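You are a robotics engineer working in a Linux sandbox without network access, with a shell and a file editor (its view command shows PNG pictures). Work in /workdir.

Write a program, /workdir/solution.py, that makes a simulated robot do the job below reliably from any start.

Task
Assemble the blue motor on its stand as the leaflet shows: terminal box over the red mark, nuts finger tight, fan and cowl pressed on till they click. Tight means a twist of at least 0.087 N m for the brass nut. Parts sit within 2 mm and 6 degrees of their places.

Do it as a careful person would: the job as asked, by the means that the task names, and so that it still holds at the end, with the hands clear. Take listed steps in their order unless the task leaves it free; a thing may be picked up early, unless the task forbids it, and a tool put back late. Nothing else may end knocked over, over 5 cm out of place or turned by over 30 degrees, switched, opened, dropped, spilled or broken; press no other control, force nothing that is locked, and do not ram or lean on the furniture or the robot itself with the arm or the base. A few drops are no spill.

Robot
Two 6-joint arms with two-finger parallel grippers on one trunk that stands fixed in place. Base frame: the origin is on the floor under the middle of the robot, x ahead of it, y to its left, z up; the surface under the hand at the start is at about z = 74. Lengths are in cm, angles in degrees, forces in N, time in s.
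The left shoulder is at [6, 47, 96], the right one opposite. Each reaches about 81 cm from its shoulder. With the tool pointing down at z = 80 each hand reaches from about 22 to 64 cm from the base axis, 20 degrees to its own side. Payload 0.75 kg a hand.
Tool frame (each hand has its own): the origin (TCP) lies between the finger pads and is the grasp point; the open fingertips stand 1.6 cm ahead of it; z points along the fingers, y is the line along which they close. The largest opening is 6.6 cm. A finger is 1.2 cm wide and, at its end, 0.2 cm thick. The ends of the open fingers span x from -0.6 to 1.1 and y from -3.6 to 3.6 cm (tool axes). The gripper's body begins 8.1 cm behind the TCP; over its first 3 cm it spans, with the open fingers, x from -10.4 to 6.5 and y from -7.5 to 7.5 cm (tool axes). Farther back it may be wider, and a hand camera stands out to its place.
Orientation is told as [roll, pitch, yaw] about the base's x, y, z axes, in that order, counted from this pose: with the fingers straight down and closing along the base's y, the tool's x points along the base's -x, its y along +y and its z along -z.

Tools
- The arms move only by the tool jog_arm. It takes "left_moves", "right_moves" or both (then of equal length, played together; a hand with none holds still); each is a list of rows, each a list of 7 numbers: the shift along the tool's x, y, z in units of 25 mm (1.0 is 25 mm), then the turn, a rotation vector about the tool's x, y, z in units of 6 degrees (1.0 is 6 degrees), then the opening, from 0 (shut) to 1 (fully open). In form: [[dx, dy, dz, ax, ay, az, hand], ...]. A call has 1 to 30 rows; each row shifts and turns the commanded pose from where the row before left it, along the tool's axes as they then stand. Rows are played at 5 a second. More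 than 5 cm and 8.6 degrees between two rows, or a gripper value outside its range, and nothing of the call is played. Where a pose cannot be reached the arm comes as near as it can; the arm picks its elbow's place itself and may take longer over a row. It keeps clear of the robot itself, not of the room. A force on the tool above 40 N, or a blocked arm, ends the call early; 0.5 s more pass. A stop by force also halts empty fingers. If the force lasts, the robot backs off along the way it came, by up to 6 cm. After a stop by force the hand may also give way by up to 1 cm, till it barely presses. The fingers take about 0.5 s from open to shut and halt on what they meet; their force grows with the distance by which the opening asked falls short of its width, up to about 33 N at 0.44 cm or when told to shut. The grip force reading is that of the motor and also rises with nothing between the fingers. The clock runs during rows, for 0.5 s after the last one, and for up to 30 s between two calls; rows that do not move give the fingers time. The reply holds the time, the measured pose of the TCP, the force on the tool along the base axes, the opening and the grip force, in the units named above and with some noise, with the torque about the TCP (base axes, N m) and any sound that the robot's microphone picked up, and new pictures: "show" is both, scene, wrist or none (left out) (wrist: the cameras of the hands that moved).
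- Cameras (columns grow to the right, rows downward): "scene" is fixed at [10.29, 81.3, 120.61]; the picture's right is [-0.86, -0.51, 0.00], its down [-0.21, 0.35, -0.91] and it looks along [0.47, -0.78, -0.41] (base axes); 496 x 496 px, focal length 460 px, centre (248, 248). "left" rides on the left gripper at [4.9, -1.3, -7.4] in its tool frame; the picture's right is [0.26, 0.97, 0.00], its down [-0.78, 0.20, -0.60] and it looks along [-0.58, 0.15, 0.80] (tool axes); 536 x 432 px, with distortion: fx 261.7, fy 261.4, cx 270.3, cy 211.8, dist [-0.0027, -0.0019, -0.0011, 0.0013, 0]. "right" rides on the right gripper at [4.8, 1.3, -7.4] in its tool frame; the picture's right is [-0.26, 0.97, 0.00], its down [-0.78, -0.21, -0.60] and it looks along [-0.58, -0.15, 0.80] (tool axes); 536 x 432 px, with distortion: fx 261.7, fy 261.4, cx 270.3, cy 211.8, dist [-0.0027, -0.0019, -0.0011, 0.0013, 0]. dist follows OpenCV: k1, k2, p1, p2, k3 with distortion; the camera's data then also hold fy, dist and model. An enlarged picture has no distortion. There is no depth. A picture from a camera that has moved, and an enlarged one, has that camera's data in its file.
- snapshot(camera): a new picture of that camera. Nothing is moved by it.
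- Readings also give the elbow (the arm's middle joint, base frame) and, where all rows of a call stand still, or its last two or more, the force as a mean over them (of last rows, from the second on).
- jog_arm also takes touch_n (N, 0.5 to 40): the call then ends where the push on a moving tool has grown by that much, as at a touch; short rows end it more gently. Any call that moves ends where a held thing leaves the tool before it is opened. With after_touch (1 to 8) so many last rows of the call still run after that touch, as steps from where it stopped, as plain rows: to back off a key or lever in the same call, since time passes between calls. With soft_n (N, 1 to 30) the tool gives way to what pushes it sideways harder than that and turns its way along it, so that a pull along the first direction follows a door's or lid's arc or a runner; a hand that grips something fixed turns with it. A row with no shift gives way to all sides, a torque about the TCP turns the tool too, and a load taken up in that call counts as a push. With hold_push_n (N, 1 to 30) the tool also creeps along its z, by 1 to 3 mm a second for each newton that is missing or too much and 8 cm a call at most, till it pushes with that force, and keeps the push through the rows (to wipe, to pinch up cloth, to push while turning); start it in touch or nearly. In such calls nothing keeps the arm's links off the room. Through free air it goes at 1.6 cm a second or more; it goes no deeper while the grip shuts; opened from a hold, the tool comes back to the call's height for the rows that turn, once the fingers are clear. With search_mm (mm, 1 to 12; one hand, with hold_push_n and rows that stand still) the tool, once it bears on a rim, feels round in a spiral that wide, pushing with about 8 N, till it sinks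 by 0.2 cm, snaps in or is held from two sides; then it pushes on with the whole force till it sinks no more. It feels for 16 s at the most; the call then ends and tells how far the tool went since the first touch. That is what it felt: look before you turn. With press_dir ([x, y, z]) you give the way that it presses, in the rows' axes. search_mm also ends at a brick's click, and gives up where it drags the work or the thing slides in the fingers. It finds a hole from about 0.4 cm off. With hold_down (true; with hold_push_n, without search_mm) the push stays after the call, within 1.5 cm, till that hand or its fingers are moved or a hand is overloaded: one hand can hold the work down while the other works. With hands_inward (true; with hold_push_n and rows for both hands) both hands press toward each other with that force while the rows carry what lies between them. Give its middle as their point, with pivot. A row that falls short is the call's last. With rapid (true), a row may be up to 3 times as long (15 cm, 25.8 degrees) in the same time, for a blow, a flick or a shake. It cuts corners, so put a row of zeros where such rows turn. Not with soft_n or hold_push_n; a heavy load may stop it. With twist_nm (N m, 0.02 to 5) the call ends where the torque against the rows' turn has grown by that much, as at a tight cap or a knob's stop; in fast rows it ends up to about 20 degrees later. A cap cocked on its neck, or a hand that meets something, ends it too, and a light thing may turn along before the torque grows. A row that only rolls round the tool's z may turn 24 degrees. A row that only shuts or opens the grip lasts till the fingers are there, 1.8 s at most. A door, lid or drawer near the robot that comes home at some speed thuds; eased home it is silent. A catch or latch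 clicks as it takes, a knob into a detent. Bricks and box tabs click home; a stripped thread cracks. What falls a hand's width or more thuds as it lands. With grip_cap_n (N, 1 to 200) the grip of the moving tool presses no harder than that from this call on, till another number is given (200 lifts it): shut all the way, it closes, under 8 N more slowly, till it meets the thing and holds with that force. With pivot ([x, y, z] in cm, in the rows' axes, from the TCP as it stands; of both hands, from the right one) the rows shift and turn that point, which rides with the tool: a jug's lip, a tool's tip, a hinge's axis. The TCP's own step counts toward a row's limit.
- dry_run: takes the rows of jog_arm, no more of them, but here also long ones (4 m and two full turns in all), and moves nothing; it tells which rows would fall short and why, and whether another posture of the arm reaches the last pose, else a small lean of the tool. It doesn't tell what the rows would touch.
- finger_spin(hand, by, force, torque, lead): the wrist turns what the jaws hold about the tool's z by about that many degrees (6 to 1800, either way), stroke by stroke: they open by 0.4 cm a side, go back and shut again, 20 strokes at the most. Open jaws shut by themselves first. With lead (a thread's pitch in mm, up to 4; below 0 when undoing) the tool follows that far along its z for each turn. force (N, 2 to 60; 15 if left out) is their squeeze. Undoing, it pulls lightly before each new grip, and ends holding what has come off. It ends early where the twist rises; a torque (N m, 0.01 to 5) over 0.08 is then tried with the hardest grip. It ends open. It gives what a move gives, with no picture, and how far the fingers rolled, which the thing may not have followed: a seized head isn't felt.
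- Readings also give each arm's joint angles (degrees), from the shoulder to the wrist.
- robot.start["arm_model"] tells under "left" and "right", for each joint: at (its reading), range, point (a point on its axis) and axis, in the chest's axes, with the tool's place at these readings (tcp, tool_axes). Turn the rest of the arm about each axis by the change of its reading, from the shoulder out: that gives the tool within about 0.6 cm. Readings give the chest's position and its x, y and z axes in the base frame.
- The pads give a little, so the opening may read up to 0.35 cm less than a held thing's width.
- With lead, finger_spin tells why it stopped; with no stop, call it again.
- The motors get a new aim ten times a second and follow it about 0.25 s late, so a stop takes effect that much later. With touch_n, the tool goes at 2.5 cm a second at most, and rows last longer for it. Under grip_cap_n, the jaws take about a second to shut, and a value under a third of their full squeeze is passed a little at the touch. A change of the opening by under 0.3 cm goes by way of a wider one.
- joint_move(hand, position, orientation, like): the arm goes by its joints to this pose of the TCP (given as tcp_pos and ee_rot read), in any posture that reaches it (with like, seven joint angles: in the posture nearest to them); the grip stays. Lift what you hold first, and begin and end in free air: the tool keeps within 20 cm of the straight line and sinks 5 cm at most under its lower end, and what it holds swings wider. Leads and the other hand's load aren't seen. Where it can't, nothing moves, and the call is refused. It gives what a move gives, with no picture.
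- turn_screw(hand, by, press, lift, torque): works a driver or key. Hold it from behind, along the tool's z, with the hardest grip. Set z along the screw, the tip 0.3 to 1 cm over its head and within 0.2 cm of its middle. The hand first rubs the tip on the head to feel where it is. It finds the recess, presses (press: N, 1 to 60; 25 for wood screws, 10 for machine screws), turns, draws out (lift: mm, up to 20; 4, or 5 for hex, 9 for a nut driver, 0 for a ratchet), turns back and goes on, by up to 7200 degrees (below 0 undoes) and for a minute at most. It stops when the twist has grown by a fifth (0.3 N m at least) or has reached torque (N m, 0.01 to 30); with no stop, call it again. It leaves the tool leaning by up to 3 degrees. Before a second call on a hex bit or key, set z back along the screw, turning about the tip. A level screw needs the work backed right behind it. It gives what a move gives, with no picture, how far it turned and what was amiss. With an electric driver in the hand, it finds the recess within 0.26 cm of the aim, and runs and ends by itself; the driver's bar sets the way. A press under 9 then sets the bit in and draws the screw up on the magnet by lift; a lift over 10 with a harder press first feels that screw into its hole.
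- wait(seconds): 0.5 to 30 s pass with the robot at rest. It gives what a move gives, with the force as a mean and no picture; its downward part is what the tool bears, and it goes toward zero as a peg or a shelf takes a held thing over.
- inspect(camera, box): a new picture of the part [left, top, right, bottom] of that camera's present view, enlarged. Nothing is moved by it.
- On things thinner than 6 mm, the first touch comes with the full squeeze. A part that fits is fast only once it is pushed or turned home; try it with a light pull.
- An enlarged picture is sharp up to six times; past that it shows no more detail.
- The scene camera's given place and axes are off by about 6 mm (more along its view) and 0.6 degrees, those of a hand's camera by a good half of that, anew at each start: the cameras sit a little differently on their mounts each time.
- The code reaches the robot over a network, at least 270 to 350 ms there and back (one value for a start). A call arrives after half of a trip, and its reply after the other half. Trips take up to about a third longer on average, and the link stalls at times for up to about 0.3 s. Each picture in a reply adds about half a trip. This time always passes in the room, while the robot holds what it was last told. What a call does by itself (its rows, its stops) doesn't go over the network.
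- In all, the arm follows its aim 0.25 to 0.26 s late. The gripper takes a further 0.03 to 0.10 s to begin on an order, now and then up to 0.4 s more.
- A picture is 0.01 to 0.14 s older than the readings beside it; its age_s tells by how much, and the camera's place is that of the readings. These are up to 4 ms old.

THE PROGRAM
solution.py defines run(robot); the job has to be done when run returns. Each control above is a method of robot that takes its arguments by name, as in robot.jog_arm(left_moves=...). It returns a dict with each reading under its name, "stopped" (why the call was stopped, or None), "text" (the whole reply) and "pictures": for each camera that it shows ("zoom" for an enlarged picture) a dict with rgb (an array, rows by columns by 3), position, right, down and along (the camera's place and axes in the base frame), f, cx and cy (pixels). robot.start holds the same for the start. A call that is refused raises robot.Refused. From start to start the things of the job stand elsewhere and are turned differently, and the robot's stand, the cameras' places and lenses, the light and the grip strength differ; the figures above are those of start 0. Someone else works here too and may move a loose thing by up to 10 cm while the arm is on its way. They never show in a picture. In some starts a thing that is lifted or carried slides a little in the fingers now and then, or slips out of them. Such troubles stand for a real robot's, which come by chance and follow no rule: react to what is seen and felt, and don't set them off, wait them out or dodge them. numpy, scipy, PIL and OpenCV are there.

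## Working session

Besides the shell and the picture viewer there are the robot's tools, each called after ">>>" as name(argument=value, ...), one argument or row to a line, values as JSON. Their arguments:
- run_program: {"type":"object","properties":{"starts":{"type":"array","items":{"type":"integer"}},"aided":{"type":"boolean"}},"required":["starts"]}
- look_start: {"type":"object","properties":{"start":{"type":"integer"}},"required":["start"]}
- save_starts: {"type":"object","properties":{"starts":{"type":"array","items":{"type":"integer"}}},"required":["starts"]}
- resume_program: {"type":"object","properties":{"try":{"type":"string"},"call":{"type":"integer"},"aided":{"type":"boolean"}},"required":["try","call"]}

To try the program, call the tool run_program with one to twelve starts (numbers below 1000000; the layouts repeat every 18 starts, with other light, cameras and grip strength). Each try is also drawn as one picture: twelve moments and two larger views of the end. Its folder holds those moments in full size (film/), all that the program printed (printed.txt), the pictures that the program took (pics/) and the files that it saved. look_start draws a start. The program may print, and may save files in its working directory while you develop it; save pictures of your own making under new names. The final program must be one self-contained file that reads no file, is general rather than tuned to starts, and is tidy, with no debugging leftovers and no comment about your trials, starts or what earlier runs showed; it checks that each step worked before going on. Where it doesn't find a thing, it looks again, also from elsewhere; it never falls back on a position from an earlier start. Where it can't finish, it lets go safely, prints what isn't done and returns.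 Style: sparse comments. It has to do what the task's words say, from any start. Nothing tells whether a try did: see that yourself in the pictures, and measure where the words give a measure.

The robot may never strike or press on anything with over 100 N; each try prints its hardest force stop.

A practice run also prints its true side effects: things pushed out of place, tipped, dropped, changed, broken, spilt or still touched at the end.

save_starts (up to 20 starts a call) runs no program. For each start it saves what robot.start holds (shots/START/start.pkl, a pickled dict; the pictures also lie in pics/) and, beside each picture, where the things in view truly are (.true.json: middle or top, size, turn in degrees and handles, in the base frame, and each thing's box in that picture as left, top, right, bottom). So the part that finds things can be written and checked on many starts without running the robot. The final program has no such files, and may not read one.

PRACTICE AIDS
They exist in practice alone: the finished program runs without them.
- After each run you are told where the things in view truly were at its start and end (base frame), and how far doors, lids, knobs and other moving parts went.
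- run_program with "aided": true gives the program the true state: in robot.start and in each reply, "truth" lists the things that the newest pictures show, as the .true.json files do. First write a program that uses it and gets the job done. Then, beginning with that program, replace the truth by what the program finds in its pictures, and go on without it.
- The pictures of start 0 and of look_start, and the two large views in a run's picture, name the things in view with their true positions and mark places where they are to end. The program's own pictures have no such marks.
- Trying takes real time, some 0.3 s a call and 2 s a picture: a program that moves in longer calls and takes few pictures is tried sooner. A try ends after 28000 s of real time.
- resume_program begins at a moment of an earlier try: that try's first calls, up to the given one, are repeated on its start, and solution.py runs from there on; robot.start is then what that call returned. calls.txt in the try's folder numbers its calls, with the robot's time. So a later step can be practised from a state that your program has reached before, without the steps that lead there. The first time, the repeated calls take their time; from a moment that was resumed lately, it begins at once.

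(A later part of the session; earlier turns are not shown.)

```bash
cd /workdir && cat src/e_world.py src/f_move.py src/g_survey.py
```

```text
# ---------------------------------------------------------------- what is where

# Unknowns of an arm: joint offsets, camera mount, sag, and play that differs from pose to pose.
PLAY_DOUBT = np.array([0.04, 0.05, 0.07, 0.1, 0.1, 0.1])
ARM_DOUBT = np.r_[1, 0.7, 0.7, 3, 1.5, 3, [0.35] * 3, [0.35] * 3, 0.25, 0.25, 0.4, PLAY_DOUBT]
SLOT = {'left': slice(0, 21), 'right': slice(21, 42), 'scene': slice(42, 48), 'stand': slice(48, 54)}


class World:
    """Estimates the errors of arms and cameras together with the poses of the things that they see."""

    def __init__(self, robot):
        self.robot = robot
        self.x = np.zeros(54)
        self.cov = np.diag(np.r_[ARM_DOUBT, ARM_DOUBT, [0.7] * 3, [0.6] * 3, 3, 3, 0.03, 0.01, 0.01, 4] ** 2)
        self.hands = {name: Hand(robot, name, self.x[SLOT[name]]) for name in ('left', 'right')}
        self.stand_guess = np.eye(4)
        self.stand = Thing(STAND, 'stand', np.eye(4))
        self.things, self.trays, self.bench = [], [], None
        self.lenses = {name: View(picture).lens() for name, picture in robot.start['pictures'].items()}

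    def anchor(self, name, x=None, joints=None):
        x = self.x if x is None else x
        if name == 'bench':
            return np.eye(4)
        if name == 'stand':
            return nudged(self.stand_guess, x[SLOT[name]])
        return self.hands[name].tool(joints and joints[name], x[SLOT[name]])

    def pose(self, thing):
        return self.anchor(thing.anchor) @ thing.local

    def camera(self, view, x=None):
        x = self.x if x is None else x
        if view.name == 'scene':
            return nudged(view.read, x[SLOT['scene']])
        return self.anchor(view.name, x, view.joints) @ self.hands[view.name].eye(x[SLOT[view.name]])

    def motor(self):
        return [self.stand] + [t for t in self.things if t.anchor == 'stand']

    def fingers(self, hand):
        return [Thing(None, hand.name, frame([0, side * hand.gap / 2, 0]), spread(0.01, 0.01, 0.1, 0.1), shape)
                for side, shape in FINGERTIPS.items()]

    def forget_play(self, hand, scale=1.0):
        at = np.arange(54)[SLOT[hand.name]][15:]
        self.x[at] = self.cov[at] = self.cov[:, at] = 0
        self.cov[at, at] = (PLAY_DOUBT * scale) ** 2

    def view(self, name, picture):
        view = View(picture)
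        view.name, view.joints = name, {n: hand.q for n, hand in self.hands.items()}
        if name in self.hands:
            hand = self.hands[name]
            hand.q = view.joints[name] = hand.joints_at(view.read @ inv(hand.mount), hand.q)
            for side in (-1, 1):
                corners = np.array([[(x, side * (y + hand.gap / 2), z) for x in (x0, x1) for y in (y0, y1)]
                                    for z, x0, x1, y0, y1 in FINGER])
                uv = view.pixels(carry(inv(hand.eye()), corners))
                for a, b in zip(uv, uv[1:]):
                    cv2.fillConvexPoly(view.free, cv2.convexHull(np.r_[a, b].astype(np.int32)), 0)
            view.free = cv2.erode(view.free, np.ones((2 * int(1.5 + view.f / 250) + 1,) * 2, np.uint8))
        view.pose = self.camera(view)
        return view

    def look(self, name, point=None, radius=None):
        """A new picture, enlarged round a point if one is given."""
        if point is None:
            return self.view(name, self.robot.snapshot(camera=name)['pictures'][name])
        f, centre, size, pose = self.lenses[name]
        if name in self.hands:
            pose = self.hands[name].tool() @ self.hands[name].eye()
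        local = carry(inv(pose), point)
        scale = f / max(local[2], 1)
        half = size * np.clip(radius * scale / size[1], 1 / 12, 0.49)
        middle = np.clip(centre + local[:2] * scale, half, size - half)
        box = [int(round(v)) for v in (*(middle - half), *(middle + half))]
        return self.view(name, self.robot.inspect(camera=name, box=box)['pictures']['zoom'])

    def fit(self, view, things, learn=True, search=0.0, start=None):
        """Draws the things' edges onto those of the picture and leaves on each how well it then matches.

        The first thing is sought up to `search` cm away. Returns a function that makes the outcome the new belief.
        """
        loose = [t for t in things if t.doubt is not None]
        slots = {t: slice(54 + 6 * i, 60 + 6 * i) for i, t in enumerate(loose)}
        cov = block_diag(self.cov if learn else np.eye(54) * 1e-10, *[t.doubt + np.eye(6) * 1e-10 for t in loose])
        prior = np.linalg.inv(cov)
        d = np.zeros(len(cov))
        if start is not None:
            d[:54] = start

        def anchors(x):
            into = inv(self.camera(view, x))
            return {name: into @ self.anchor(name, x, view.joints) for name in {t.anchor for t in things}}

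        def poses():
            at = anchors(self.x + d[:54])
            return [at[t.anchor] @ (nudged(t.local, d[slots[t]]) if t in slots else t.local) for t in things]

        base = anchors(self.x)
        drift = {name: np.zeros((6, len(d))) for name in base}
        for name in ({view.name} | set(base)) & set(SLOT) if learn else ():
            for i in range(54)[SLOT[name]]:
                for key, moved in anchors(self.x + 0.01 * np.eye(54)[i]).items():
                    drift[key][:, i] = gap_to(np.eye(4), moved @ inv(base[key])) * 100
        levers = []
        for t, M in zip(things, poses()):
            lever = drift[t.anchor].copy()
            if t in slots:
                R = base[t.anchor][:3, :3]
                lever[:, slots[t]] = np.block([[R, np.radians(np.cross(M[:3, 3], R.T)).T], [0 * R, R]])
            levers.append(lever)

        def outlines():
            placed = list(zip(things, poses()))
            return [view.edges_of(t.shape, M, [(o.shape, N) for o, N in placed if o is not t and o.kind])
                    for t, M in placed]

        seen = outlines()
        if search and len(seen[0][0]) > 10:
            M, rows = poses()[0], seen[0][0]
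            middle = carry(M, rows[:, :3].mean(0))
            grid = np.array([(x, y, 0) for x in range(-15, 16) for y in range(-15, 16)]) * search / 15
            score = view.likeness(rows, M, grid, max(1.5, search / 15 * view.f / middle[2]))
            shift = grid[np.argmax(score * (1 - 0.1 * (grid ** 2).sum(1) / search ** 2))]
            across = np.c_[np.eye(2), -middle[:2] / middle[2]]
            J = np.c_[across, np.radians(np.cross(middle, across))] @ levers[0]
            d += cov @ J.T @ np.linalg.solve(J @ cov @ J.T + 1e-6 * np.eye(2), shift[:2])
        for turn, width in enumerate((5, 5, 4, 3, 3, 2, 2, 1.5, 1.2, 1.2)):
            if turn == 5 or (search and turn == 0):
                seen = outlines()
            H, b = prior.copy(), -prior @ d
            for t, M, lever, (rows, share) in zip(things, poses(), levers, seen):
                t.match, t.seen = 0.0, share
                if len(rows) < 8:
                    continue
                local = carry(M, rows[:, :3])
                normals = view.normals(local, rows[:, 3:6] @ M[:3, :3].T)
                scale = view.f / local[:, 2]
                sigma = np.hypot(width, 0.008 * width * scale)
                offsets, strength = view.edges_across(view.pixels(local), normals, int(2.3 * sigma.mean()) + 1)
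                pull = strength * np.exp(-0.5 * (offsets / sigma[:, None]) ** 2)
                total = pull.sum(1) + 1e-9
                weight = rows[:, 9] * total / (total + 0.25) / (3 * sigma ** 2)
                g = np.c_[normals, -(normals * local[:, :2]).sum(1) / local[:, 2]] * scale[:, None]
                J = np.c_[g, np.radians(np.cross(local, g))]
                H += lever.T @ (J.T @ (J * weight[:, None])) @ lever
                b += lever.T @ (J.T @ (weight * (pull * offsets).sum(1) / total))
                t.match = float(np.average(np.minimum(2 * pull.max(1), 1), weights=rows[:, 9]))
            d += np.linalg.solve(H, b)
        for t, M in zip(things, poses()):
            t.tint = float(view.tint(t.shape, M)[0])

        def accept():
            after = np.linalg.inv(H)
            if learn:
                self.x += d[:54]
                self.cov = (after[:54, :54] + after[:54, :54].T) / 2
                view.pose = self.camera(view)
            for thing, slot in slots.items():
                thing.local, thing.doubt = nudged(thing.local, d[slot]), after[slot, slot]
        return accept

    def detect(self, view, kind, centre, radius, count=1, fallen=False, least=0.6):
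        """Things of this kind that lie near centre, the best matching first."""
        turns = np.arange(0, kind.period, 25 / kind.radius ** 0.7 if kind is not NUT else 15) if kind.period else [0]
        if fallen and kind.lying:
            lying = frame(-rot_y(90)[:, 2] * kind.height / 2, rot_y(90))
            rests = [frame(UP * (z + kind.lying), rot_z(a)) @ lying for z in kind.levels
                     for a in np.arange(0, 360, 16 / kind.span ** 0.5)]
        else:
            rests = [frame(UP * z, rot_z(a)) for z in kind.levels[:None if fallen else 1] for a in turns]
        step = float(np.clip(0.16 * kind.span ** 0.6, 0.15, 0.4))
        found = []
        for T in view.candidates(kind.shape, rests, np.asarray(centre), radius, step, 2 * count + 3):
            thing = Thing(kind, 'bench', T, spread(0.5, 0.12, 0.3, 8))
            self.fit(view, [thing], learn=False)()
            if thing.match > least and thing.tint > 0.5 and thing.seen > 0.5:
                found.append(thing)
        best = []
        for thing in sorted(found, key=lambda t: -t.match):
            if all(norm(self.middle(thing) - self.middle(other)) > 1.3 * kind.radius for other in best):
                best.append(thing)
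        return best[:count]

    def middle(self, thing):
        return carry(self.pose(thing), UP * thing.kind.height / 2)


# ---------------------------------------------------------------- getting about

OVERHEAD = BENCH + 16.5


def distance_to_cylinders(points, cylinders):
    x, y, radius, z0, z1 = cylinders.T
    out = np.hypot(points[:, 0:1] - x, points[:, 1:2] - y) - radius
    over = np.maximum(points[:, 2:3] - z1, z0 - points[:, 2:3])
    return np.where((out > 0) & (over > 0), np.hypot(out, over), np.maximum(out, over))


class Mover(World):
    """Moves the hands between places without meeting anything."""

    def lowest(self, hand, T):
        points = [FINGER_POINTS[:8] + [0, 3.3, 0], FINGER_POINTS[:8] - [0, 3.5, 0], BODY_CORNERS]
        if hand.load:
            points.append(carry(hand.load.local, hand.load.kind.cloud))
        return carry(T, np.concatenate(points))[:, 2].min()

    def climb(self, hand, T, level):
        """Poses from T straight up, till all of the hand and its load is above the level."""
        poses, lift = [T], 0
        while self.lowest(hand, poses[-1]) < level:
            lift += min(1 + lift / 2, 3, level + 0.2 - self.lowest(hand, poses[-1]))
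            poses.append(hand.leaned_to_reach(shifted(T, UP * lift)))
            if poses[-1] is None:
                raise Trouble(f'the {hand.name} arm cannot rise there')
        return poses

    def travel(self, hand, goal):
        """Up, across and down again; a short way is taken at the height of its ends."""
        start = hand.tool()
        way = gap_to(start, goal)
        near = norm(way[:2]) < 2.5 and norm(way[3:]) < 8
        level = max(self.lowest(hand, start), self.lowest(hand, goal)) - 0.3 if near else OVERHEAD
        for extra in (0, 2, 4, 6):
            up, down = self.climb(hand, start, level + extra), self.climb(hand, goal, level + extra)
            a, b = hand.inverse(up[-1]), hand.inverse(down[-1])
            steps = int(np.abs((b - a) / [3, 4, 5, 7, 7, 7]).max()) + 2
            across = [hand.forward(q) for q in np.linspace(a, b, steps)[1:-1]]
            if all(self.lowest(hand, T) > level - 0.7 for T in across):
                break
        if hand.drift > 20 and not near:
            hand.follow(up)
            hand.resync()
            up = []
        why = hand.follow(up[1:] + across + down[::-1])
        self.forget_play(hand)
        if why:
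            raise Trouble(f'the {hand.name} arm stopped: {why}')

    def park(self, hand):
        spot = frame(hand.shoulder + [27, 6 * hand.side, 5], attitude(13 * hand.side, 0))
        if norm(hand.tool()[:3, 3] - spot[:3, 3]) > 3:
            self.travel(hand, spot)

    def use(self, hand):
        for other in self.hands.values():
            if other is not hand:
                self.park(other)
        return hand

    def nearest_hand(self, point):
        return min(self.hands.values(), key=lambda hand: norm(hand.shoulder[:2] - point[:2]))

    def face(self, hand, point, distance=24.0, lean=0.0, turn=0.0, roll=0.0):
        """Goes to where the hand's camera looks at a point from above everything else."""
        eye, yaw = hand.eye(), heading(point - hand.shoulder)
        for more in range(0, 60, 4):
            R = rot_z(yaw) @ rot_y(-more) @ attitude(turn, lean) @ rot([roll, 0, 0])
            T = frame(point - R @ carry(eye, [0, -0.25 * distance, 0.97 * distance]), R)
            T = shifted(T, [max(0, 24 - T[0, 3]), 0, max(0, OVERHEAD + 0.3 - self.lowest(hand, T))])
            if hand.reaches(T):
                return self.travel(self.use(hand), T)
        raise Trouble(f'the {hand.name} arm cannot look there')


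# ---------------------------------------------------------------- finding things

class Finder(Mover):
    """Calibrates the arms on the stand and finds the parts."""

    def see_fingers(self, hand):
        view = self.look(hand.name, carry(hand.tool(), [0.3, 0, 0.8]), 4.5)
        view.free[:] = 1
        fingers = self.fingers(hand)
        accept = self.fit(view, fingers, search=0.9)
        if min(finger.match for finger in fingers) > 0.45:
            accept()

    def stand_sightings(self):
        """Likely poses of the stand, from one picture after another."""
        middle = np.array([48.0, 3.0, DECK])
        for thing in self.detect(self.look('scene', middle, 22), STAND, middle, 24, 2, least=0.4):
            yield thing.local
        for y in (10, -10, 28, -28):
            spot = middle * [1, 0, 1] + [0, y, 0]
            hand = self.nearest_hand(spot)
            self.face(hand, spot, 30)
            for thing in self.detect(self.look(hand.name), STAND, spot, 20, 2, least=0.35):
                yield thing.local

    def see_stand(self, hand, first):
        view = self.look(hand.name, carry(self.pose(self.stand), UP * 2), 11 if first else 9)
        best = (0.42, None)
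        for twist, roll in ((0, 0), (4, 0), (-4, 0), (0, 4), (0, -4), (3, 3), (3, -3), (-3, 3), (-3, -3))[:9 if first else 1]:
            start = np.zeros(len(self.x))
            start[SLOT[hand.name]][[3, 5]] = twist, roll
            accept = self.fit(view, self.motor(), search=3.5 if first else 0.8, start=start)
            if self.stand.match > best[0]:
                best = (self.stand.match, accept)
        log('stand', hand.name, best[0], self.stand.match)
        if best[1]:
            best[1]()
        return best[1] is not None

    def calibrate(self, hand):
        good = 0
        for lean, turn, roll in ((5, 0, 0), (5, 25, 0), (15, 50, 15), (32, 0, 0), (15, -50, -15), (-10, -20, 10)):
            self.face(hand, carry(self.pose(self.stand), UP * 2), 24, lean, turn, roll)
            good += self.see_stand(hand, first=not good) or (good and self.see_stand(hand, first=True))
        log('errors', hand.name, hand.errors[:15], 'stand', self.pose(self.stand)[:3, 3], heading(self.pose(self.stand)[:, 0]))
        return good >= 4

    def find_stand(self):
        for hand in self.hands.values():
            self.see_fingers(hand)
        x, cov = self.x.copy(), self.cov.copy()
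        for pose in self.stand_sightings():
            self.stand_guess = frame([*pose[:2, 3], DECK], rot_z(heading(pose[:, 0])))
            if all(self.calibrate(hand) for hand in self.hands.values()):
                return
            self.x[:], self.cov = x, cov.copy()
        raise Trouble('the stand was not found')

    def lacking(self, kind):
        return NEEDED[kind] - sum(thing.kind is kind for thing in self.things)

    def is_new(self, view, thing):
        """Whether what was seen is something else than a piece of a known thing."""
        middle, eye = self.middle(thing), view.pose[:3, 3]
        ray = middle + np.outer(np.arange(-3, 15, 0.3), unit(eye - middle))
        for other in [self.stand] + self.things:
            depth = distance_to_cylinders(carry(inv(self.pose(other)), ray), other.kind.bulk).min(1)
            if depth[10] < -0.3 or (thing.kind.span < 1 and other is not self.stand and depth.min() < 0.2):
                return False
            if other.kind is thing.kind and norm(self.middle(other) - middle) < 1.3 * thing.kind.radius:
                return False
        return True

    def find_box(self, view, stator):
        """Turns the stator's model by quarters till its box and cup lie on the two black sides; True if it did."""
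        T, drum, light = self.pose(stator), Shape(1).turned([(4.2, 0), (4.2, 6.6), (0, 6.6)]), np.full(4, np.nan)
        for side in range(4):
            spots = (ring(0.5, 3.4, 12) + [5.3, 0, 0]) @ rot_z(90 * side).T
            uv = view.project(carry(T, spots[~drum.hides(spots, carry(inv(T), view.pose[:3, 3]))]))
            uv = uv[view.shows(uv)].astype(int)
            if len(uv) > 2:
                light[side] = np.log(np.median(view.rgb[uv[:, 1], uv[:, 0]].max(1)) + 6.0)
        light = np.nan_to_num(light - (np.nanmax(light, initial=0) + np.nanmin(light, initial=9)) / 2)
        both = light + np.roll(light, -1)
        log('box', light)
        if both[0] < both.min() + 0.3:
            return False
        stator.local = stator.local @ frame(R=rot_z(90 * np.argmin(both)))
        return True

    def gather(self, view, kinds, centre, radius, fallen=False):
        for kind in kinds:
            if self.lacking(kind):
                least = 0.6 if kind.span > 3 else 0.82 if kind is WASHER else 0.7
                for thing in self.detect(view, kind, centre, radius, NEEDED[kind] + 2 * (kind.span < 1), fallen, least):
                    if self.lacking(kind) and self.is_new(view, thing):
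                        self.things.append(thing)
                        if kind is STATOR:
                            self.find_box(view, thing)

    def survey(self):
        stand = self.pose(self.stand)[:3, 3] - 3 * UP
        large = [kind for kind in NEEDED if kind.span > 1]
        for x, y in ((-10, -20), (6, -20), (-3, -36), (8, 0), (-14, 0), (8, 18), (-10, 24), (9, 32)):
            if any(map(self.lacking, large)):
                spot = stand + [x, y, 0]
                hand = self.hands['right' if y < 0 else 'left']
                self.face(hand, spot, 28)
                self.gather(self.look(hand.name), large, spot, 20)
        rings = [self.middle(thing) for thing in self.things if thing.kind in (BEARING, SPACER)]
        for turn in (0, 30, -30):
            if rings and (self.lacking(NUT) or self.lacking(WASHER)):
                hand = self.nearest_hand(rings[0])
                self.face(hand, np.mean(rings, 0), 24, 5, turn)
                for spot in rings:
                    self.gather(self.look(hand.name, spot, 8), (BEARING, SPACER, NUT, WASHER), spot, 8)
        self.trays = [(*self.middle(t)[:2], 3.2, BENCH, TRAY_TOP) for t in self.things
                      if t.kind.span < 2 and t.local[2, 3] > BENCH + 0.5]
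        covered = np.concatenate([carry(self.pose(t), t.kind.cloud)[:, :2] for t in self.things + [self.stand]])
        self.bench = covered.min(0), covered.max(0)
        log('lacking', [(k.name, self.lacking(k)) for k in NEEDED if self.lacking(k)])

    def sees(self, hand, thing, search):
        """Looks whether a thing still lies where it did, and sharpens its pose."""
        view = self.look(hand.name, self.middle(thing), 1.15 * thing.kind.span + search + 0.6)
        thing.doubt = spread(search / 2, 0.08, 0.3, 6)
        accept = self.fit(view, [thing], learn=False, search=search)
        log('sees', thing.kind.name, thing.match, thing.tint, thing.seen)
        if thing.match < 0.55 or thing.tint < 0.4:
            keep(self, view, [thing], 'NOT SEEN')
            return False
        accept()
        return not (thing.kind is STATOR and self.find_box(view, thing))
```

```bash
cd /workdir && cat src/h_plan.py src/i_pick.py src/z_main.py build.py dev/hooks.py dev/x4.py
```

```text
# ---------------------------------------------------------------- choosing a grasp

ALL_ROUND = range(0, 360, 15)
LEANS = (0, 4, 8, 12, 16, 20, 25, 30, 35, 40, 45)


class Grip:
    """A place to pinch a part: its middle, its width, and how low the fingertips may go."""

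    def __init__(self, point, width, floor, depth=0.25, yaws=ALL_ROUND, leans=LEANS, rolls=(0,), slack=0.9, cost=0):
        self.point, self.width, self.floor, self.depth = np.array(point, float), width, floor, depth
        self.gap, self.cost = width + slack, cost
        self.grasps = [self.pose(yaw, lean, roll) for roll in rolls for lean in leans for yaw in yaws]

    def pose(self, yaw, lean, roll):
        """The tool in the part's frame."""
        R = rot_y(roll) @ attitude(yaw, lean)
        pad = np.array([0.3 + 0.3 * math.sin(math.radians(lean)) * (self.depth < 0.5), 0, 1.58 - self.depth])
        T = frame(self.point - R @ pad, R)
        return shifted(T, UP * max(0, self.floor - carry(T, FINGER_POINTS[:6])[:, 2].min()))


GRIPS = {SPACER: [Grip((0, 0, 0.25), 2.5, 0.05, 0.15)],
         BEARING: [Grip((0, 0, 0.55), 2.6, 0.3)],
         ROTOR: [Grip((0, 0, 10.9), 1.0, 9.8, 1.0, slack=1.6),
                 Grip((0, 0, 9.2), 1.4, 8.55, 0.6, leans=range(30, 70, 5), slack=2, cost=0.5)],
         STATOR: [Grip((4.15, 0, 5.05), 3.9, 4.8, 0.25, (90, -90), (*LEANS, -10, -20), (0, 5, 10), slack=1.0),
                  Grip((4.1, 0, 3.4), 4.0, 2.8, 0.4, (90, -90), (*LEANS, -10, -20), (0, 5, 10), cost=0.2),
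                  Grip((0, 4.72, 2.9), 5.25, 2.3, 0.4, (0, 180), cost=1)],
         SHIELD: [Grip((0, 0, 1.5), 3.6, 1.0, 0.45)],
         WASHER: [Grip((0, 0, 0.1), 1.4, -0.45)],
         NUT: [Grip((0, 0, 0.65), 1.2, 0.2, 0.4, range(0, 360, 60))],
         FAN: [Grip((0, 0, 1.7), 1.8, 1.3, 0.35)],
         COWL: [Grip((0, 0, 3.65), 3.0, 3.25, 0.35)],
         CAPACITOR: [Grip((0, 0, 4.7), 2.5, 4.1, 0.5)]}


def upright_cylinders(kind, T):
    """Cylinders that cover a part at T."""
    rows = []
    for x, y, radius, z0, z1 in kind.bulk:
        if abs(T[2, 2]) > 0.95:
            a, b = carry(T, [(x, y, z0), (x, y, z1)])
            rows.append((*(a + b)[:2] / 2, radius, min(a[2], b[2]), max(a[2], b[2])))
        else:
            for c in carry(T, [(x, y, z) for z in np.linspace(z0, z1, int((z1 - z0) / radius) + 3)[1:-1]]):
                rows.append((*c[:2], radius, c[2] - radius, c[2] + radius))
    return np.array(rows)


def finger_points(gap):
    one = FINGER_POINTS + [0, gap / 2, 0]
    return np.r_[one, one * [1, -1, 1]]


def distance_to_body(points):
    out = np.maximum(BODY[:, 0] - points[:, None], points[:, None] - BODY[:, 1])
    return np.linalg.norm(np.maximum(out, 0), axis=2).min(initial=9)


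class Room:
    """What stands near a spot."""

    def __init__(self, world, spot, without):
        things = [t for t in [world.stand] + world.things if t is not without and t.anchor not in world.hands]
        solids = np.concatenate([upright_cylinders(t.kind, world.pose(t)) for t in things] +
                                [world.trays + [(0, 0, 500, 0, BENCH)]])
        cloud = np.concatenate([carry(world.pose(t), t.kind.cloud) for t in things])
        self.solids = solids[np.hypot(*(solids[:, :2] - spot[:2]).T) - solids[:, 2] < 15]
        self.cloud = cloud[(np.hypot(*(cloud[:, :2] - spot[:2]).T) < 22) & (cloud[:, 2] > BENCH + 2)]

    def round(self, points):
        return distance_to_cylinders(points, self.solids).min()

    def tightness(self, T, gap):
        """A cost for the hand's being close to things at T; infinite if it meets one."""
        body = min(distance_to_body(carry(inv(T), self.cloud)), carry(T, BODY_CORNERS)[:, 2].min() - TRAY_TOP)
        fingers = self.round(carry(T, finger_points(gap))) if body > 0.4 else 0
        return 4 * max(0, 0.6 - fingers) + max(0, 1.5 - body) if fingers > 0.05 else math.inf


def strain(hand, T, rise):
    """A cost for the arm's posture as it comes straight down to T; infinite if it cannot."""
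    top = shifted(T, UP * rise)
    if T[2, 2] > -0.45 or not (hand.reaches(top, 59.3) and hand.reaches(T, 59.3)):
        return math.inf
    q = hand.inverse(T)
    return (angle_between(T[:3, 2], -UP) / 12 + abs(q[5]) / 70 + abs(q[3]) / 70 + max(0, 30 - q[4]) / 10 +
            max(0, hand.stretch(top) - 57.5) / 4)


class Seat:
    """Where a part is to go. It first meets its guides `entry` higher and is let go `drop` higher."""

    def __init__(self, kind, z, entry, drop=0.0, at=(0, 0), anchor='stand', turn=0):
        self.kind, self.point, self.entry, self.drop, self.anchor = kind, np.array([*at, z], float), entry, drop, anchor
        self.turns = range(turn, turn + 360, kind.period if kind in (STATOR, SHIELD) else 15)


Plan = namedtuple('Plan', 'cost hand grip grasp seat', defaults=[math.inf] + [None] * 4)


class Planner(Finder):
    """Chooses hands, grasps and places on the bench at which a part changes hands."""

    def seat_pose(self, seat, turn=None, height=0.0):
        return self.anchor(seat.anchor) @ frame(seat.point + UP * height, rot_z(seat.turns[0] if turn is None else turn))

    def best_turn(self, hand, seat, grasp, gap, room):
        """The cost of setting a part into its seat when it is held like this, and its turn there."""
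        best = (math.inf, seat.turns[0])
        poses = {turn: self.seat_pose(seat, turn, seat.drop + 0.3) @ grasp for turn in seat.turns}
        for cost, turn in sorted((strain(hand, T, seat.entry - seat.drop + 1), turn) for turn, T in poses.items()):
            if cost < best[0]:
                best = min(best, (cost + room.tightness(poses[turn], gap), turn))
        return best

    def grasps(self, kind, pose):
        """The ways to reach a part that lies at pose, the easiest first."""
        found = [Plan(grip.cost + strain(hand, pose @ grasp, 2.5), hand, grip, grasp)
                 for hand in self.hands.values() for grip in GRIPS[kind] for grasp in grip.grasps]
        return sorted((plan for plan in found if plan.cost < math.inf), key=lambda plan: plan.cost)

    def direct(self, thing, pose, seat, limit=math.inf, grasps=None):
        """The best way to take a thing from pose to a seat in one go."""
        here, there = Room(self, pose[:3, 3], thing), Room(self, self.seat_pose(seat)[:3, 3], thing)
        best, known = Plan(), {}
        for cost, hand, grip, grasp, _ in self.grasps(thing.kind, pose) if grasps is None else grasps:
            limit = min(limit, best.cost)
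            if cost >= limit:
                break
            key = (hand, grip, *grasp[2].round(2), round(heading(grasp[:, 1])) % seat.turns.step)
            if key not in known:
                known[key] = self.best_turn(hand, seat, grasp, grip.width + 0.4, there)[0]
            cost += known[key]
            if cost < limit:
                cost += here.tightness(pose @ grasp, grip.gap)
                if cost < limit:
                    best = Plan(cost, hand, grip, grasp, seat)
        return best

    def free_spots(self, thing):
        """Roomy places on the bench that both arms reach, each with a cost."""
        low, high = self.bench
        grid = np.array([(x, y, BENCH + 0.5) for x in np.arange(low[0] + min(thing.kind.radius, 4) + 0.5, high[0], 1.5)
                         for y in np.arange(max(low[1], -24), min(high[1], 24), 1.5)])
        solids = np.concatenate([upright_cylinders(t.kind, self.pose(t)) for t in [self.stand] + self.things
                                 if t is not thing] + [np.reshape(self.trays, (-1, 5))])
        room = distance_to_cylinders(grid, solids).min(1) - thing.kind.bulk[0, 2]
        far = np.max([np.hypot(*(grid[:, :2] - hand.shoulder[:2]).T) for hand in self.hands.values()], axis=0)
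        cost = np.maximum(far - 56, 0) / 4 + np.maximum(5 - room, 0) / 2 + np.maximum(30 - grid[:, 0], 0) / 10
        spots = []
        for i in np.argsort(cost):
            if room[i] > 1 and far[i] < 72 and all(norm(grid[i, :2] - spot) > 2.5 for spot in spots):
                spots.append(grid[i, :2])
        return spots

    def plan(self, thing, seat):
        """The next leg of a thing's way to its seat: there, or to a place where it can be gripped anew."""
        pose, kind = self.pose(thing), thing.kind
        grasps = self.grasps(kind, pose)
        best = self.direct(thing, pose, seat, grasps=grasps)
        for n, spot in enumerate(self.free_spots(thing)):
            if best.cost < kind.relay + 1 or (n > 7 and best.hand):
                break
            room = Room(self, spot, thing)
            for turn in range(0, kind.period, 15) if kind in (STATOR, SHIELD) else [0]:
                stop = Seat(kind, BENCH, 0, 0, spot, 'bench', turn)
                rest = self.seat_pose(stop)
                clear = distance_to_cylinders(carry(rest, kind.cloud), room.solids[:-1]).min(initial=9)
                if clear > 0.7:
                    extra = kind.relay + max(0, 2 - clear)
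                    first = self.direct(thing, pose, stop, best.cost - extra, grasps)
                    if first.hand:
                        cost = extra + first.cost + self.direct(thing, rest, seat, best.cost - extra - first.cost).cost
                        if cost < best.cost:
                            best = first._replace(cost=cost)
        if not best.hand:
            raise Trouble(f'the {kind.name} cannot be reached')
        return best


# ---------------------------------------------------------------- taking and setting down

class Handler(Planner):
    def approach(self, hand, thing, grip, grasp):
        """Brings the open fingers round a thing, looking at it on the way. False if it is no longer there."""
        def target(rise):
            return shifted(self.pose(thing) @ grasp, UP * rise)

        before = self.middle(thing)
        top = carry(self.pose(thing), thing.kind.cloud)[:, 2].max()
        hover = top + 1.0 - carry(target(0), finger_points(grip.gap))[:, 2].min()
        hand.opening = 1.0
        self.travel(self.use(hand), self.climb(hand, target(0), max(OVERHEAD, top + 4))[-1])
        if not self.sees(hand, thing, 1.2) or norm(self.middle(thing) - before) > 1.2:
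            return False
        hand.opening = min(1.0, grip.gap / WIDEST)
        self.travel(hand, target(max(hover, 2)))
        if not self.sees(hand, thing, 0.5):
            return False
        return norm(hand.lower(TIP, carry(target(0), TIP), 0.1)) < 0.35

    def close_on(self, hand, thing, grip):
        pose = self.pose(thing)
        hand.set_gap(0)
        log('gap', hand.gap, 'for', grip.width)
        if not grip.width - 0.5 < hand.gap < grip.width + 0.2:
            hand.set_gap(grip.gap)
            return False
        local = inv(hand.tool()) @ pose
        thing.anchor, thing.local = hand.name, shifted(local, [0, -carry(local, grip.point)[1], 0])
        hand.load = thing
        return True

    def see_load(self, hand, point, radius, search=0.0):
        """Measures how the load sits in the fingers, and where the hand is over the motor."""
        thing = hand.load
        thing.doubt = np.diag(np.square([0.08, 0.08, 0.06, 1.5, 2, 1.5]))
        view = self.look(hand.name, point, radius)
        accept = self.fit(view, [thing] + self.motor(), search=search)
        if thing.match > 0.45:
            accept()
        else:
            keep(self, view, [thing] + self.motor(), 'LOAD %.2f' % thing.match)
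        return thing.match > 0.45

    def take_up(self, hand, thing, grip, grasp):
        if not (self.approach(hand, thing, grip, grasp) and self.close_on(hand, thing, grip)):
            return False
        hand.line_to(shifted(hand.tool(), UP * 2.5))
        return self.see_load(hand, self.middle(thing), thing.kind.span + 1, 0.4)

    def sink(self, hand, depth, push, steer=None):
        """Lets the load down by depth, or till it presses with that force. Tells how much of the way is left."""
        point = hand.load.local[:3, 3]
        floor = carry(hand.tool(), point)[2] - depth
        for _ in range(25):
            at = carry(hand.tool(), point)
            left, missing = at[2] - floor, push - (hand.force[2] - hand.free)
            log('   sink', left, hand.force, at[:2] - (steer[:2] if steer is not None else 0))
            if left < 0.08 or missing < 0:
                break
            leg = np.clip(min(left, missing / 14), 0.15, 0.6 if steer is None else 0.3)
            if hand.slide(np.r_[np.zeros(2) if steer is None else 0.6 * (steer - at)[:2], -leg]):
                break
        return carry(hand.tool(), point)[2] - floor

    def bring(self, hand, seat, grip):
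        """Holds the load just over the place where it first meets its guides."""
        thing = hand.load
        room = Room(self, self.seat_pose(seat, 0)[:3, 3], thing)
        cost, turn = self.best_turn(hand, seat, inv(thing.local), grip.width + 0.5, room)
        log('bring', cost, turn)
        self.travel(hand, hand.leaned_to_reach(self.seat_pose(seat, turn, seat.entry + 2) @ inv(thing.local)))
        for height, within in ((0.9, 0.3), (0.25, 0.07)):
            if not self.see_load(hand, self.seat_pose(seat, turn, seat.entry + 0.5)[:3, 3], thing.kind.radius + 3):
                raise Trouble(f'the {thing.kind.name} has left the fingers')
            log('tilt', gap_to(self.seat_pose(seat, turn, seat.entry), self.pose(thing)))
            hand.lower(thing.local[:3, 3], self.seat_pose(seat, turn, seat.entry + height)[:3, 3], within)
        hand.free = hand.force[2]
        return turn

    def height_over(self, seat, thing):
        return (self.pose(thing) - self.seat_pose(seat, 0))[2, 3]

    def thread(self, hand, seat):
        """Gets the load onto its guides and down to where it is let go."""
        thing, axis = hand.load, self.seat_pose(seat, 0)[:3, 3]
        self.sink(hand, self.height_over(seat, thing) - max(seat.entry - 0.3, seat.drop), 6, axis)
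        for radius in (0.15, 0.25, 0.35, None):
            self.sink(hand, self.height_over(seat, thing) - (seat.drop or -0.5), 7)
            if self.height_over(seat, thing) < seat.drop + 0.17:
                return True
            if radius:
                hand.stir(radius)
        return False

    def release(self, hand, grip, anchor, local):
        thing, hand.load = hand.load, None
        hand.set_gap(grip.width + 0.6)
        thing.anchor, thing.local, thing.doubt = anchor, local, None
        hand.slide(UP * 2.5, 0.5)


class Fitter(Handler):
    pass
"""build.py [final] | [exp.py] [run call]"""
import sys,glob,pickle,zlib,base64,re
src=''.join(open(f).read() for f in sorted(glob.glob('/workdir/src/*.py')))
a=sys.argv[1:]
if a==['final']:
    src=''.join(l for l in src.splitlines(True) if not re.match(r'\s*(log|checkpoint|keep)\(',l))
else:
    src+=open('/workdir/dev/hooks.py').read()
    if a and a[0].endswith('.py'): src+='\n'+open(a.pop(0)).read()
    elif a: src+='\ndef experiment(robot, w): w.finish()\n'
    if a:
        d=glob.glob('/workdir/runs/%03d_*%s'%(int(a[0].split('s')[0]),'start'+a[0].split('s')[1] if 's' in a[0] else ''))[0]
        src+='\n_STATE = %r\n'%base64.b64encode(zlib.compress(pickle.load(open(d+'/log.pkl','rb'))['ck'][int(a[1])])).decode()
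        src+='_D["n"] = %d\n'%int(a[-1])
compile(src,'solution.py','exec'); open('/workdir/solution.py','w').write(src); print(len(src.splitlines()),'lines')


# ================================================================ DEV HOOKS
import pickle as _pk, time as _time, traceback as _tb, base64 as _b64, zlib as _zl
np.set_printoptions(precision=2, suppress=True, linewidth=200)
_D = dict(n=0, views=[], ov=[], ck={}, t0=_time.time(), clock=0, truth=None, moves=[])
def log(*a):
    with open('log.txt', 'a') as f:
        f.write('%d ' % _D['n'] + ' '.join(('%.2f' % x if isinstance(x, float) else str(x)) for x in a) + '\n')
class _Robot:
    def __init__(s, r): s._r = r; s.start = r.start; s.Refused = r.Refused
    def __getattr__(s, name):
        def call(**k):
            _D['n'] += 1
            try: rep = getattr(s._r, name)(**k)
            except s.Refused as e:
                log('REFUSED', name, e); raise
            _D['clock'] = rep.get('clock', _D['clock']); _D['truth'] = rep.get('truth') or _D['truth']
            if 'left_tcp_pos' in rep:
                extra = [l for l in rep['text'].split('\n') if not l.startswith(('clock', 'left_', 'right_', 'chest', 'left joints allow', 'right joints allow', 'truth'))]
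                if extra: log('  !', name, ' / '.join(extra)[:400])
            return rep
        return call
def overlay(w, view, things, scale=1):
    im = cv2.resize(view.rgb, None, fx=scale, fy=scale, interpolation=cv2.INTER_CUBIC)
    into = inv(w.camera(view)); placed = [(t, into @ w.anchor(t.anchor, None, view.joints) @ t.local) for t in things]
    for k, (t, M) in enumerate(placed):
        rows, _ = view.edges_of(t.shape, M, [(o.shape, N) for o, N in placed if o is not t and o.kind])
        for a, b in np.rint((view.pixels(carry(M, rows[:, :3])) + .5) * scale - .5).astype(int):
            im[b:b + 2, a:a + 2] = (0, 255, 0) if k == 0 else (255, 0, 255)
    return im
def _thing(t): return dict(t.__dict__, kind=t.kind and t.kind.name, shape=None)
def _state(w):
    return dict(x=w.x.copy(), cov=w.cov.copy(), stand_guess=w.stand_guess, things=[_thing(t) for t in w.things],
                hands={n: {k: (w.things.index(v) if isinstance(v, Thing) else v) for k, v in h.__dict__.items() if k not in ('robot', 'errors', 'heard')} for n, h in w.hands.items()},
                rest={k: v for k, v in w.__dict__.items() if k not in ('robot', 'x', 'cov', 'hands', 'stand_guess', 'stand', 'things')})
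def mkthing(d):
    K = {k.name: k for k in globals().values() if isinstance(k, Kind)}
    t = Thing(K[d['kind']], d['anchor'], d['local']); t.__dict__.update({k: v for k, v in d.items() if k not in ('kind', 'shape')}); return t
def restore(cls, robot, s):
    w = cls.__new__(cls); w.robot = robot; w.x = s['x'].copy(); w.cov = s['cov'].copy(); w.stand_guess = s['stand_guess']
    w.stand = Thing(STAND, 'stand', np.eye(4)); w.things = [mkthing(d) for d in s['things']]; w.__dict__.update(s['rest']); w.hands = {}
    for n, d in s['hands'].items():
        h = w.hands[n] = Hand.__new__(Hand); h.__dict__.update(d); h.robot = robot; h.errors = w.x[SLOT[n]]; h.heard = ''
        if h.load is not None: h.load = w.things[h.load]
    return w
def checkpoint(w, tag):
    if w.robot is None: return
    w.robot.wait(seconds=0.5)
    _D['ck'][_D['n']] = _pk.dumps(_state(w)); log('=== CK', tag, 'real', round(_time.time() - _D['t0']), 'cpu', round(_time.process_time()), 'clock', _D['clock'])
def _wrap(cls, name):
    def deco(f):
        old = getattr(cls, name); setattr(cls, name, lambda *a, **k: f(old, *a, **k))
    return deco
def install():
    @_wrap(World, 'view')
    def _(old, w, name, picture):
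        v = old(w, name, picture); v.n = _D['n']
        _D['views'].append(dict(n=v.n, name=name, pic={k: x for k, x in picture.items() if k != 'rgb'}, state=_pk.dumps(_state(w)), truth=_D['truth']))
        return v
    @_wrap(World, 'fit')
    def _(old, w, view, things, *a, **k):
        acc = old(w, view, things, *a, **k)
        if _D.get('quiet'): return acc
        def accept():
            before = [w.pose(t) for t in things]; acc()
            txt = ' '.join('%s %.2f/%.2f' % (t.kind.name[:6] if t.kind else 'f', t.match, t.seen) for t in things if t.seen > 0.03 or t is things[0])
            log('  fit', view.name, txt, 'd', gap_to(before[0], w.pose(things[0])))
            keep(w, view, things, txt)
        return accept
    @_wrap(World, 'detect')
    def _(old, w, view, kind, *a, **k):
        _D['quiet'] = True; t0 = _time.time()
        try: found = old(w, view, kind, *a, **k)
        finally: _D['quiet'] = False
        if found:
            log('  detect', kind.name, [(t.local[:3, 3].round(1).tolist(), round(t.match, 2)) for t in found], '%.1fs' % (_time.time() - t0))
            keep(w, view, found, 'det ' + kind.name)
        return found
    @_wrap(Hand, 'send')
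    def _(old, h, aims, *a, **k):
        why = old(h, aims, *a, **k)
        with open('moves.txt', 'a') as f:
            f.write('%d %s rows %d tcp %s lag %s q %s gap %.2f F %s M %s %s\n' % (_D['n'], h.name[0], len(aims), h.tool()[:3, 3], h.inverse(h.aim) - h.q, h.q.round(0), h.gap, h.force.round(0), h.torque, why or ''))
        return why
def keep(w, view, things, txt=''):
    im = overlay(w, view, things); cv2.putText(im, '%d %s' % (view.n, txt), (3, 16), 0, 0.55, (255, 255, 0), 2)
    _D['ov'].append((view.n, txt, cv2.imencode('.jpg', im[..., ::-1], [1, 88])[1].tobytes()))
_run = globals().get('run')
def run(robot):
    install(); r = _Robot(robot)
    try:
        if 'experiment' in globals():
            w = None
            if _STATE:
                w = restore(Fitter, r, _pk.loads(_zl.decompress(_b64.b64decode(_STATE))))
                for h in w.hands.values(): h.take(robot.start)
            experiment(r, w)
        else: _run(r)
    except Exception:
        log(_tb.format_exc()); print(_tb.format_exc()[-900:])
    finally:
        log('END real', round(_time.time() - _D['t0']), 'cpu', round(_time.process_time()), 'clock', _D['clock'])
        _pk.dump({k: _D[k] for k in ('views', 'ov', 'ck')}, open('log.pkl', 'wb'))
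_STATE = None
def tr(name):
    return [(t['centre'], t['tilt'], t['yaw'], t['foot_top_z']) for t in _D['truth'] or [] if name in t['name']]
def step(w, seat, force=False):
    thing = next(t for t in w.things if t.kind is seat.kind and t.anchor == 'bench')
    cost, h, grip, grasp = w.direct_grasp(thing, w.pose(thing), seat); log('plan', cost, h.name, angle_between(grasp[:3, 2], -UP))
    ok = w.take_up(h, thing, grip, grasp); log('take', ok, gap_to(inv(grasp), thing.local), h.force, tr(seat.kind.name)); checkpoint(w, 'taken'); assert ok
    turn = w.bring(h, seat, grip); checkpoint(w, 'hover')
    ok = w.thread(h, seat); w.see_load(h, w.middle(thing), thing.kind.span + 2); log('thread', ok, gap_to(w.seat_pose(seat, turn), w.pose(thing)), tr(seat.kind.name)); checkpoint(w, 'down')
    assert ok or w.height_over(seat, thing) < 1
    w.release(h, grip, 'stand', frame(seat.point, rot_z(turn))); thing.doubt = spread(0.1, 0.3, 2, 1)
    v = w.look(h.name, w.middle(thing), thing.kind.span + 2); w.fit(v, [thing] + [t for t in w.motor() if t is not thing])(); thing.doubt = None
    log('placed', gap_to(frame(seat.point, rot_z(turn)), thing.local), tr(seat.kind.name)); thing.local = frame(seat.point, rot_z(turn))
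    checkpoint(w, 'placed')
def experiment(robot, w):
    for h in w.hands.values(): h.drift = 99

    step(w, Seat(STATOR, 0.05, 8.0))
```

```bash
cd /workdir && ls runs/026_start4 runs/026_start4/film start0/pics; cat dev/ov.py; cat dev/t14.py; tail -30 runs/026_start4/log.txt
```

```text
runs/026_start4:
calls.txt
film
film.png
log.pkl
log.txt
moves.txt
pics
printed.txt
solution.py

runs/026_start4/film:
00_283s.png
01_299s.png
02_299s.png
03_316s.png
04_332s.png
05_352s.png
06_352s.png
07_370s.png
08_390s.png
09_411s.png
10_411s.png
11_411s.png

start0/pics:
000_left.json
000_left.png
000_right.json
000_right.png
000_scene.json
000_scene.png
"""ov.py run from to [cols] [w] [filter] -> /tmp/a.png ; or ov.py run n1,n2,.."""
import sys,glob,pickle,io
from PIL import Image
sys.path.insert(0,'/workdir/dev'); from ld import *
a=sys.argv[1:]; d=glob.glob('/workdir/runs/%03d_*%s'%(int(a[0].split('s')[0]),'start'+a[0].split('s')[1] if 's' in a[0] else ''))[0]; L=pickle.load(open(d+'/log.pkl','rb')); O=L['ov']; F=picfiles(d,L)
if '-' in a[1]: lo,hi=map(int,a[1].split('-')); ns=range(lo,hi+1)
else: ns=list(map(int,a[1].split(',')))
sel={}
for n,t,b in O:
    if n in ns and (len(a)<5 or a[4] in t): sel[n,t if t.startswith('det') else '']=Image.open(io.BytesIO(b))
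if len(a)<5:
  for n in ns:
    if not any(k[0]==n for k in sel):
        if n in F: sel[n,'']=lab(np.array(Image.open(F[n]).convert('RGB')),n)
print(len(sel)); mont([sel[k] for k in sorted(sel)][:30],'/tmp/a.png',int(a[2]) if len(a)>2 else 4,int(a[3]) if len(a)>3 else 340)
exec(open('/workdir/dev/off.py').read())
ST=[(59.5,8.2),(44.7,5.5),(49.5,12.7),(45.8,-2.8),(44.1,13.2),(50.5,6),(49.5,13),(49.8,7.8),(43.8,6.7),(45,2.3),(44.2,-7.4),(50.5,11),(49,7.2),(52.9,14),(44.3,-5.2),(49.5,8.6),(48.8,7.8),(48.9,15.6)]
K={'rotor':ROTOR,'spacer ring':SPACER,'ball bearing':BEARING,'stator':STATOR,'end shield':SHIELD,'run capacitor':CAPACITOR,'tie rod washer':WASHER,'cooling fan':FAN,'fan cowl':COWL,'brass nut':NUT}
SE=[Seat(SPACER,0,.87,.75),Seat(BEARING,.4,.47,.15),Seat(ROTOR,-3.4,4.6),Seat(STATOR,0,8.05),Seat(BEARING,6.3,3.8,.1),Seat(SHIELD,6.38,2.7),Seat(WASHER,7.18,.87,.3,RODS[1]),Seat(NUT,7.38,.67,.3,RODS[1]),Seat(FAN,8.6,1.5),Seat(COWL,7.2,3),Seat(CAPACITOR,1.4,2.1,0,CUP)]
for s in map(int,sys.argv[1:]) if sys.argv[1:] else range(18):
    w=fresh(s); w.stand_guess=frame([*ST[s],DECK],rot_z(180))
    for n,c,yaw in truth_of(s):
        k=K[n]; T=frame([*c[:2],k.levels[0]],rot_z(yaw-90))
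        if k is STATOR: T=T@frame([-.83,-1.46,0])
        if k is ROTOR and s<2: T=frame(c,rot_z(90 if s==0 else -84)@rot_y(90))@frame([0,0,-6.75])
        w.things.append(Thing(k,'bench',T))
    w.trays=[(*w.middle(t)[:2],3.2,BENCH,TRAY_TOP) for t in w.things if t.kind.span<2]
    c=np.concatenate([carry(w.pose(t),t.kind.cloud)[:,:2] for t in w.things]); w.bench=c.min(0),c.max(0)
    out=[]; t0=time.time()
    for seat in SE:
        t=next(t for t in w.things if t.kind is seat.kind and t.anchor=='bench'); o=seat.kind.name[:3]+':'
        for leg in range(3):
            try: p=w.plan(t,seat)
            except Trouble: o+='XXXX'; break
            o+='%s%d'%(p.hand.name[0].upper(),angle_between(p.grasp[:3,2],-UP)+.5)+("'"*GRIPS[t.kind].index(p.grip))
            if p.seat is seat: break
            t.local=w.seat_pose(p.seat); o+='(%d,%d)'%tuple(p.seat.point[:2])
        t.anchor,t.local='stand',frame(seat.point); out.append(o)
    print(s,*out,'%.0fs'%(time.time()-t0),flush=True)
205    off [ 0.12  0.2  -1.31] 2.70
206    off [ 0.14  0.03 -0.4 ] 1.10
207    off [0.18 0.   0.02] 2.20
208    off [ 0.06 -0.06  0.19] 0.98
209 gap 4.02 for 3.90
211   fit right stator 0.78/0.50 d [-0.08  0.03 -0.    0.47 -0.87 -0.26]
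211 L 2 None z 0.37 gap 3.93 [-4. -4. -9.] [ 0.44 -0.88  0.28] [([45.4, -6.9, 77.6], 1, 55.0)] [ 0.17 -2.09 -0.67  0.29  0.33 -0.11]
213   fit right stator 0.80/0.49 d [ 0.    0.02 -0.    0.15 -0.01  0.02]
213 L 2 None z 1.14 gap 3.93 [ -2.6  -2.  -12.2] [ 0.37 -1.01  0.25] [([45.2, -7.1, 78.4], 2, 55.0)] [ 0.14 -3.3  -0.76  0.3   0.34  0.01]
215   fit right stator 0.79/0.49 d [ 0.    0.01 -0.    0.06 -0.01 -0.01]
215 L 1 None z 2.04 gap 3.93 [  0.8   0.3 -12.9] [ 0.34 -1.07  0.26] [([45.2, -7.0, 79.3], 2, 55.0)] [ 0.12 -3.72 -0.12  0.22 -0.07  0.01]
217   fit right stator 0.79/0.50 d [ 0.   -0.   -0.   -0.02 -0.04  0.  ]
217 L 1 None z 2.55 gap 3.93 [  4.    3.2 -14.3] [ 0.38 -1.08  0.26] [([45.2, -7.0, 79.8], 2, 55.0)] [ 0.11 -4.07 -0.42  0.21  0.16  0.03]
219   fit right stator 0.80/0.50 d [-0.   -0.   -0.   -0.01  0.02 -0.01]
219 L 1 None z 3.55 gap 3.93 [  3.1   3.7 -13.4] [ 0.37 -1.06  0.27] [([45.3, -6.9, 80.8], 2, 55.0)] [ 0.12 -4.34  0.09  0.18 -0.1  -0.02]
221   fit right stator 0.80/0.49 d [-0.    0.    0.    0.06  0.03  0.02]
221 L -1 None z 3.27 gap 3.93 [ 11.8  10.8 -10.9] [ 0.32 -1.09  0.24] [([45.4, -6.8, 80.5], 2, 55.0)] [ 0.12 -3.9   0.67  0.19 -0.49 -0.09]
223   fit right stator 0.78/0.50 d [ 0.   -0.   -0.   -0.01 -0.06 -0.01]
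223 L -1 None z 2.78 gap 3.93 [10.   8.4 -9.5] [ 0.37 -1.11  0.25] [([45.4, -6.8, 80.1], 1, 55.0)] [ 0.1  -3.38  0.67  0.19 -0.55 -0.17]
225   fit right stator 0.79/0.50 d [ 0.    0.   -0.    0.01 -0.01  0.  ]
225 L -1 None z 2.04 gap 3.93 [ 8.3  6.  -8.9] [ 0.37 -1.13  0.25] [([45.4, -6.8, 79.3], 1, 55.0)] [ 0.09 -2.84  0.15  0.21 -0.26 -0.19]
227   fit right stator 0.79/0.50 d [ 0.    0.01 -0.    0.1  -0.02 -0.  ]
227 L -1 None z 1.81 gap 3.93 [ 2.3  1.7 -7.1] [ 0.34 -1.22  0.25] [([45.6, -6.6, 79.1], 1, 55.0)] [ 0.11 -2.29  0.6   0.2  -0.6  -0.13]
229   fit right stator 0.77/0.51 d [ 0.    0.   -0.    0.01 -0.01  0.  ]
229 L -1 None z 1.22 gap 3.93 [ 0.3  0.1 -6.2] [ 0.34 -1.24  0.25] [([45.6, -6.6, 78.5], 1, 55.0)] [ 0.1  -1.73  0.34  0.21 -0.47 -0.15]
231   fit right stator 0.78/0.49 d [-0.01 -0.01  0.   -0.12  0.09 -0.  ]
231 L -1 None z 0.25 gap 3.93 [ 1.2  1.  -5.4] [ 0.33 -1.08  0.25] [([45.5, -6.7, 77.5], 1, 55.0)] [ 0.11 -1.43 -0.2   0.21 -0.19 -0.07]
233   fit right stator 0.76/0.50 d [-0.06 -0.04  0.02 -0.43  0.57  0.1 ]
233 L -1 None z -0.05 gap 3.93 [-2.9 -3.5  3.6] [ 0.1  -0.41  0.15] [([45.6, -6.6, 77.3], 0, 56.0)] [ 0.25 -0.94  0.26 -0.09 -0.71  0.53]
235 END real 90 cpu 4 clock 411.00
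```

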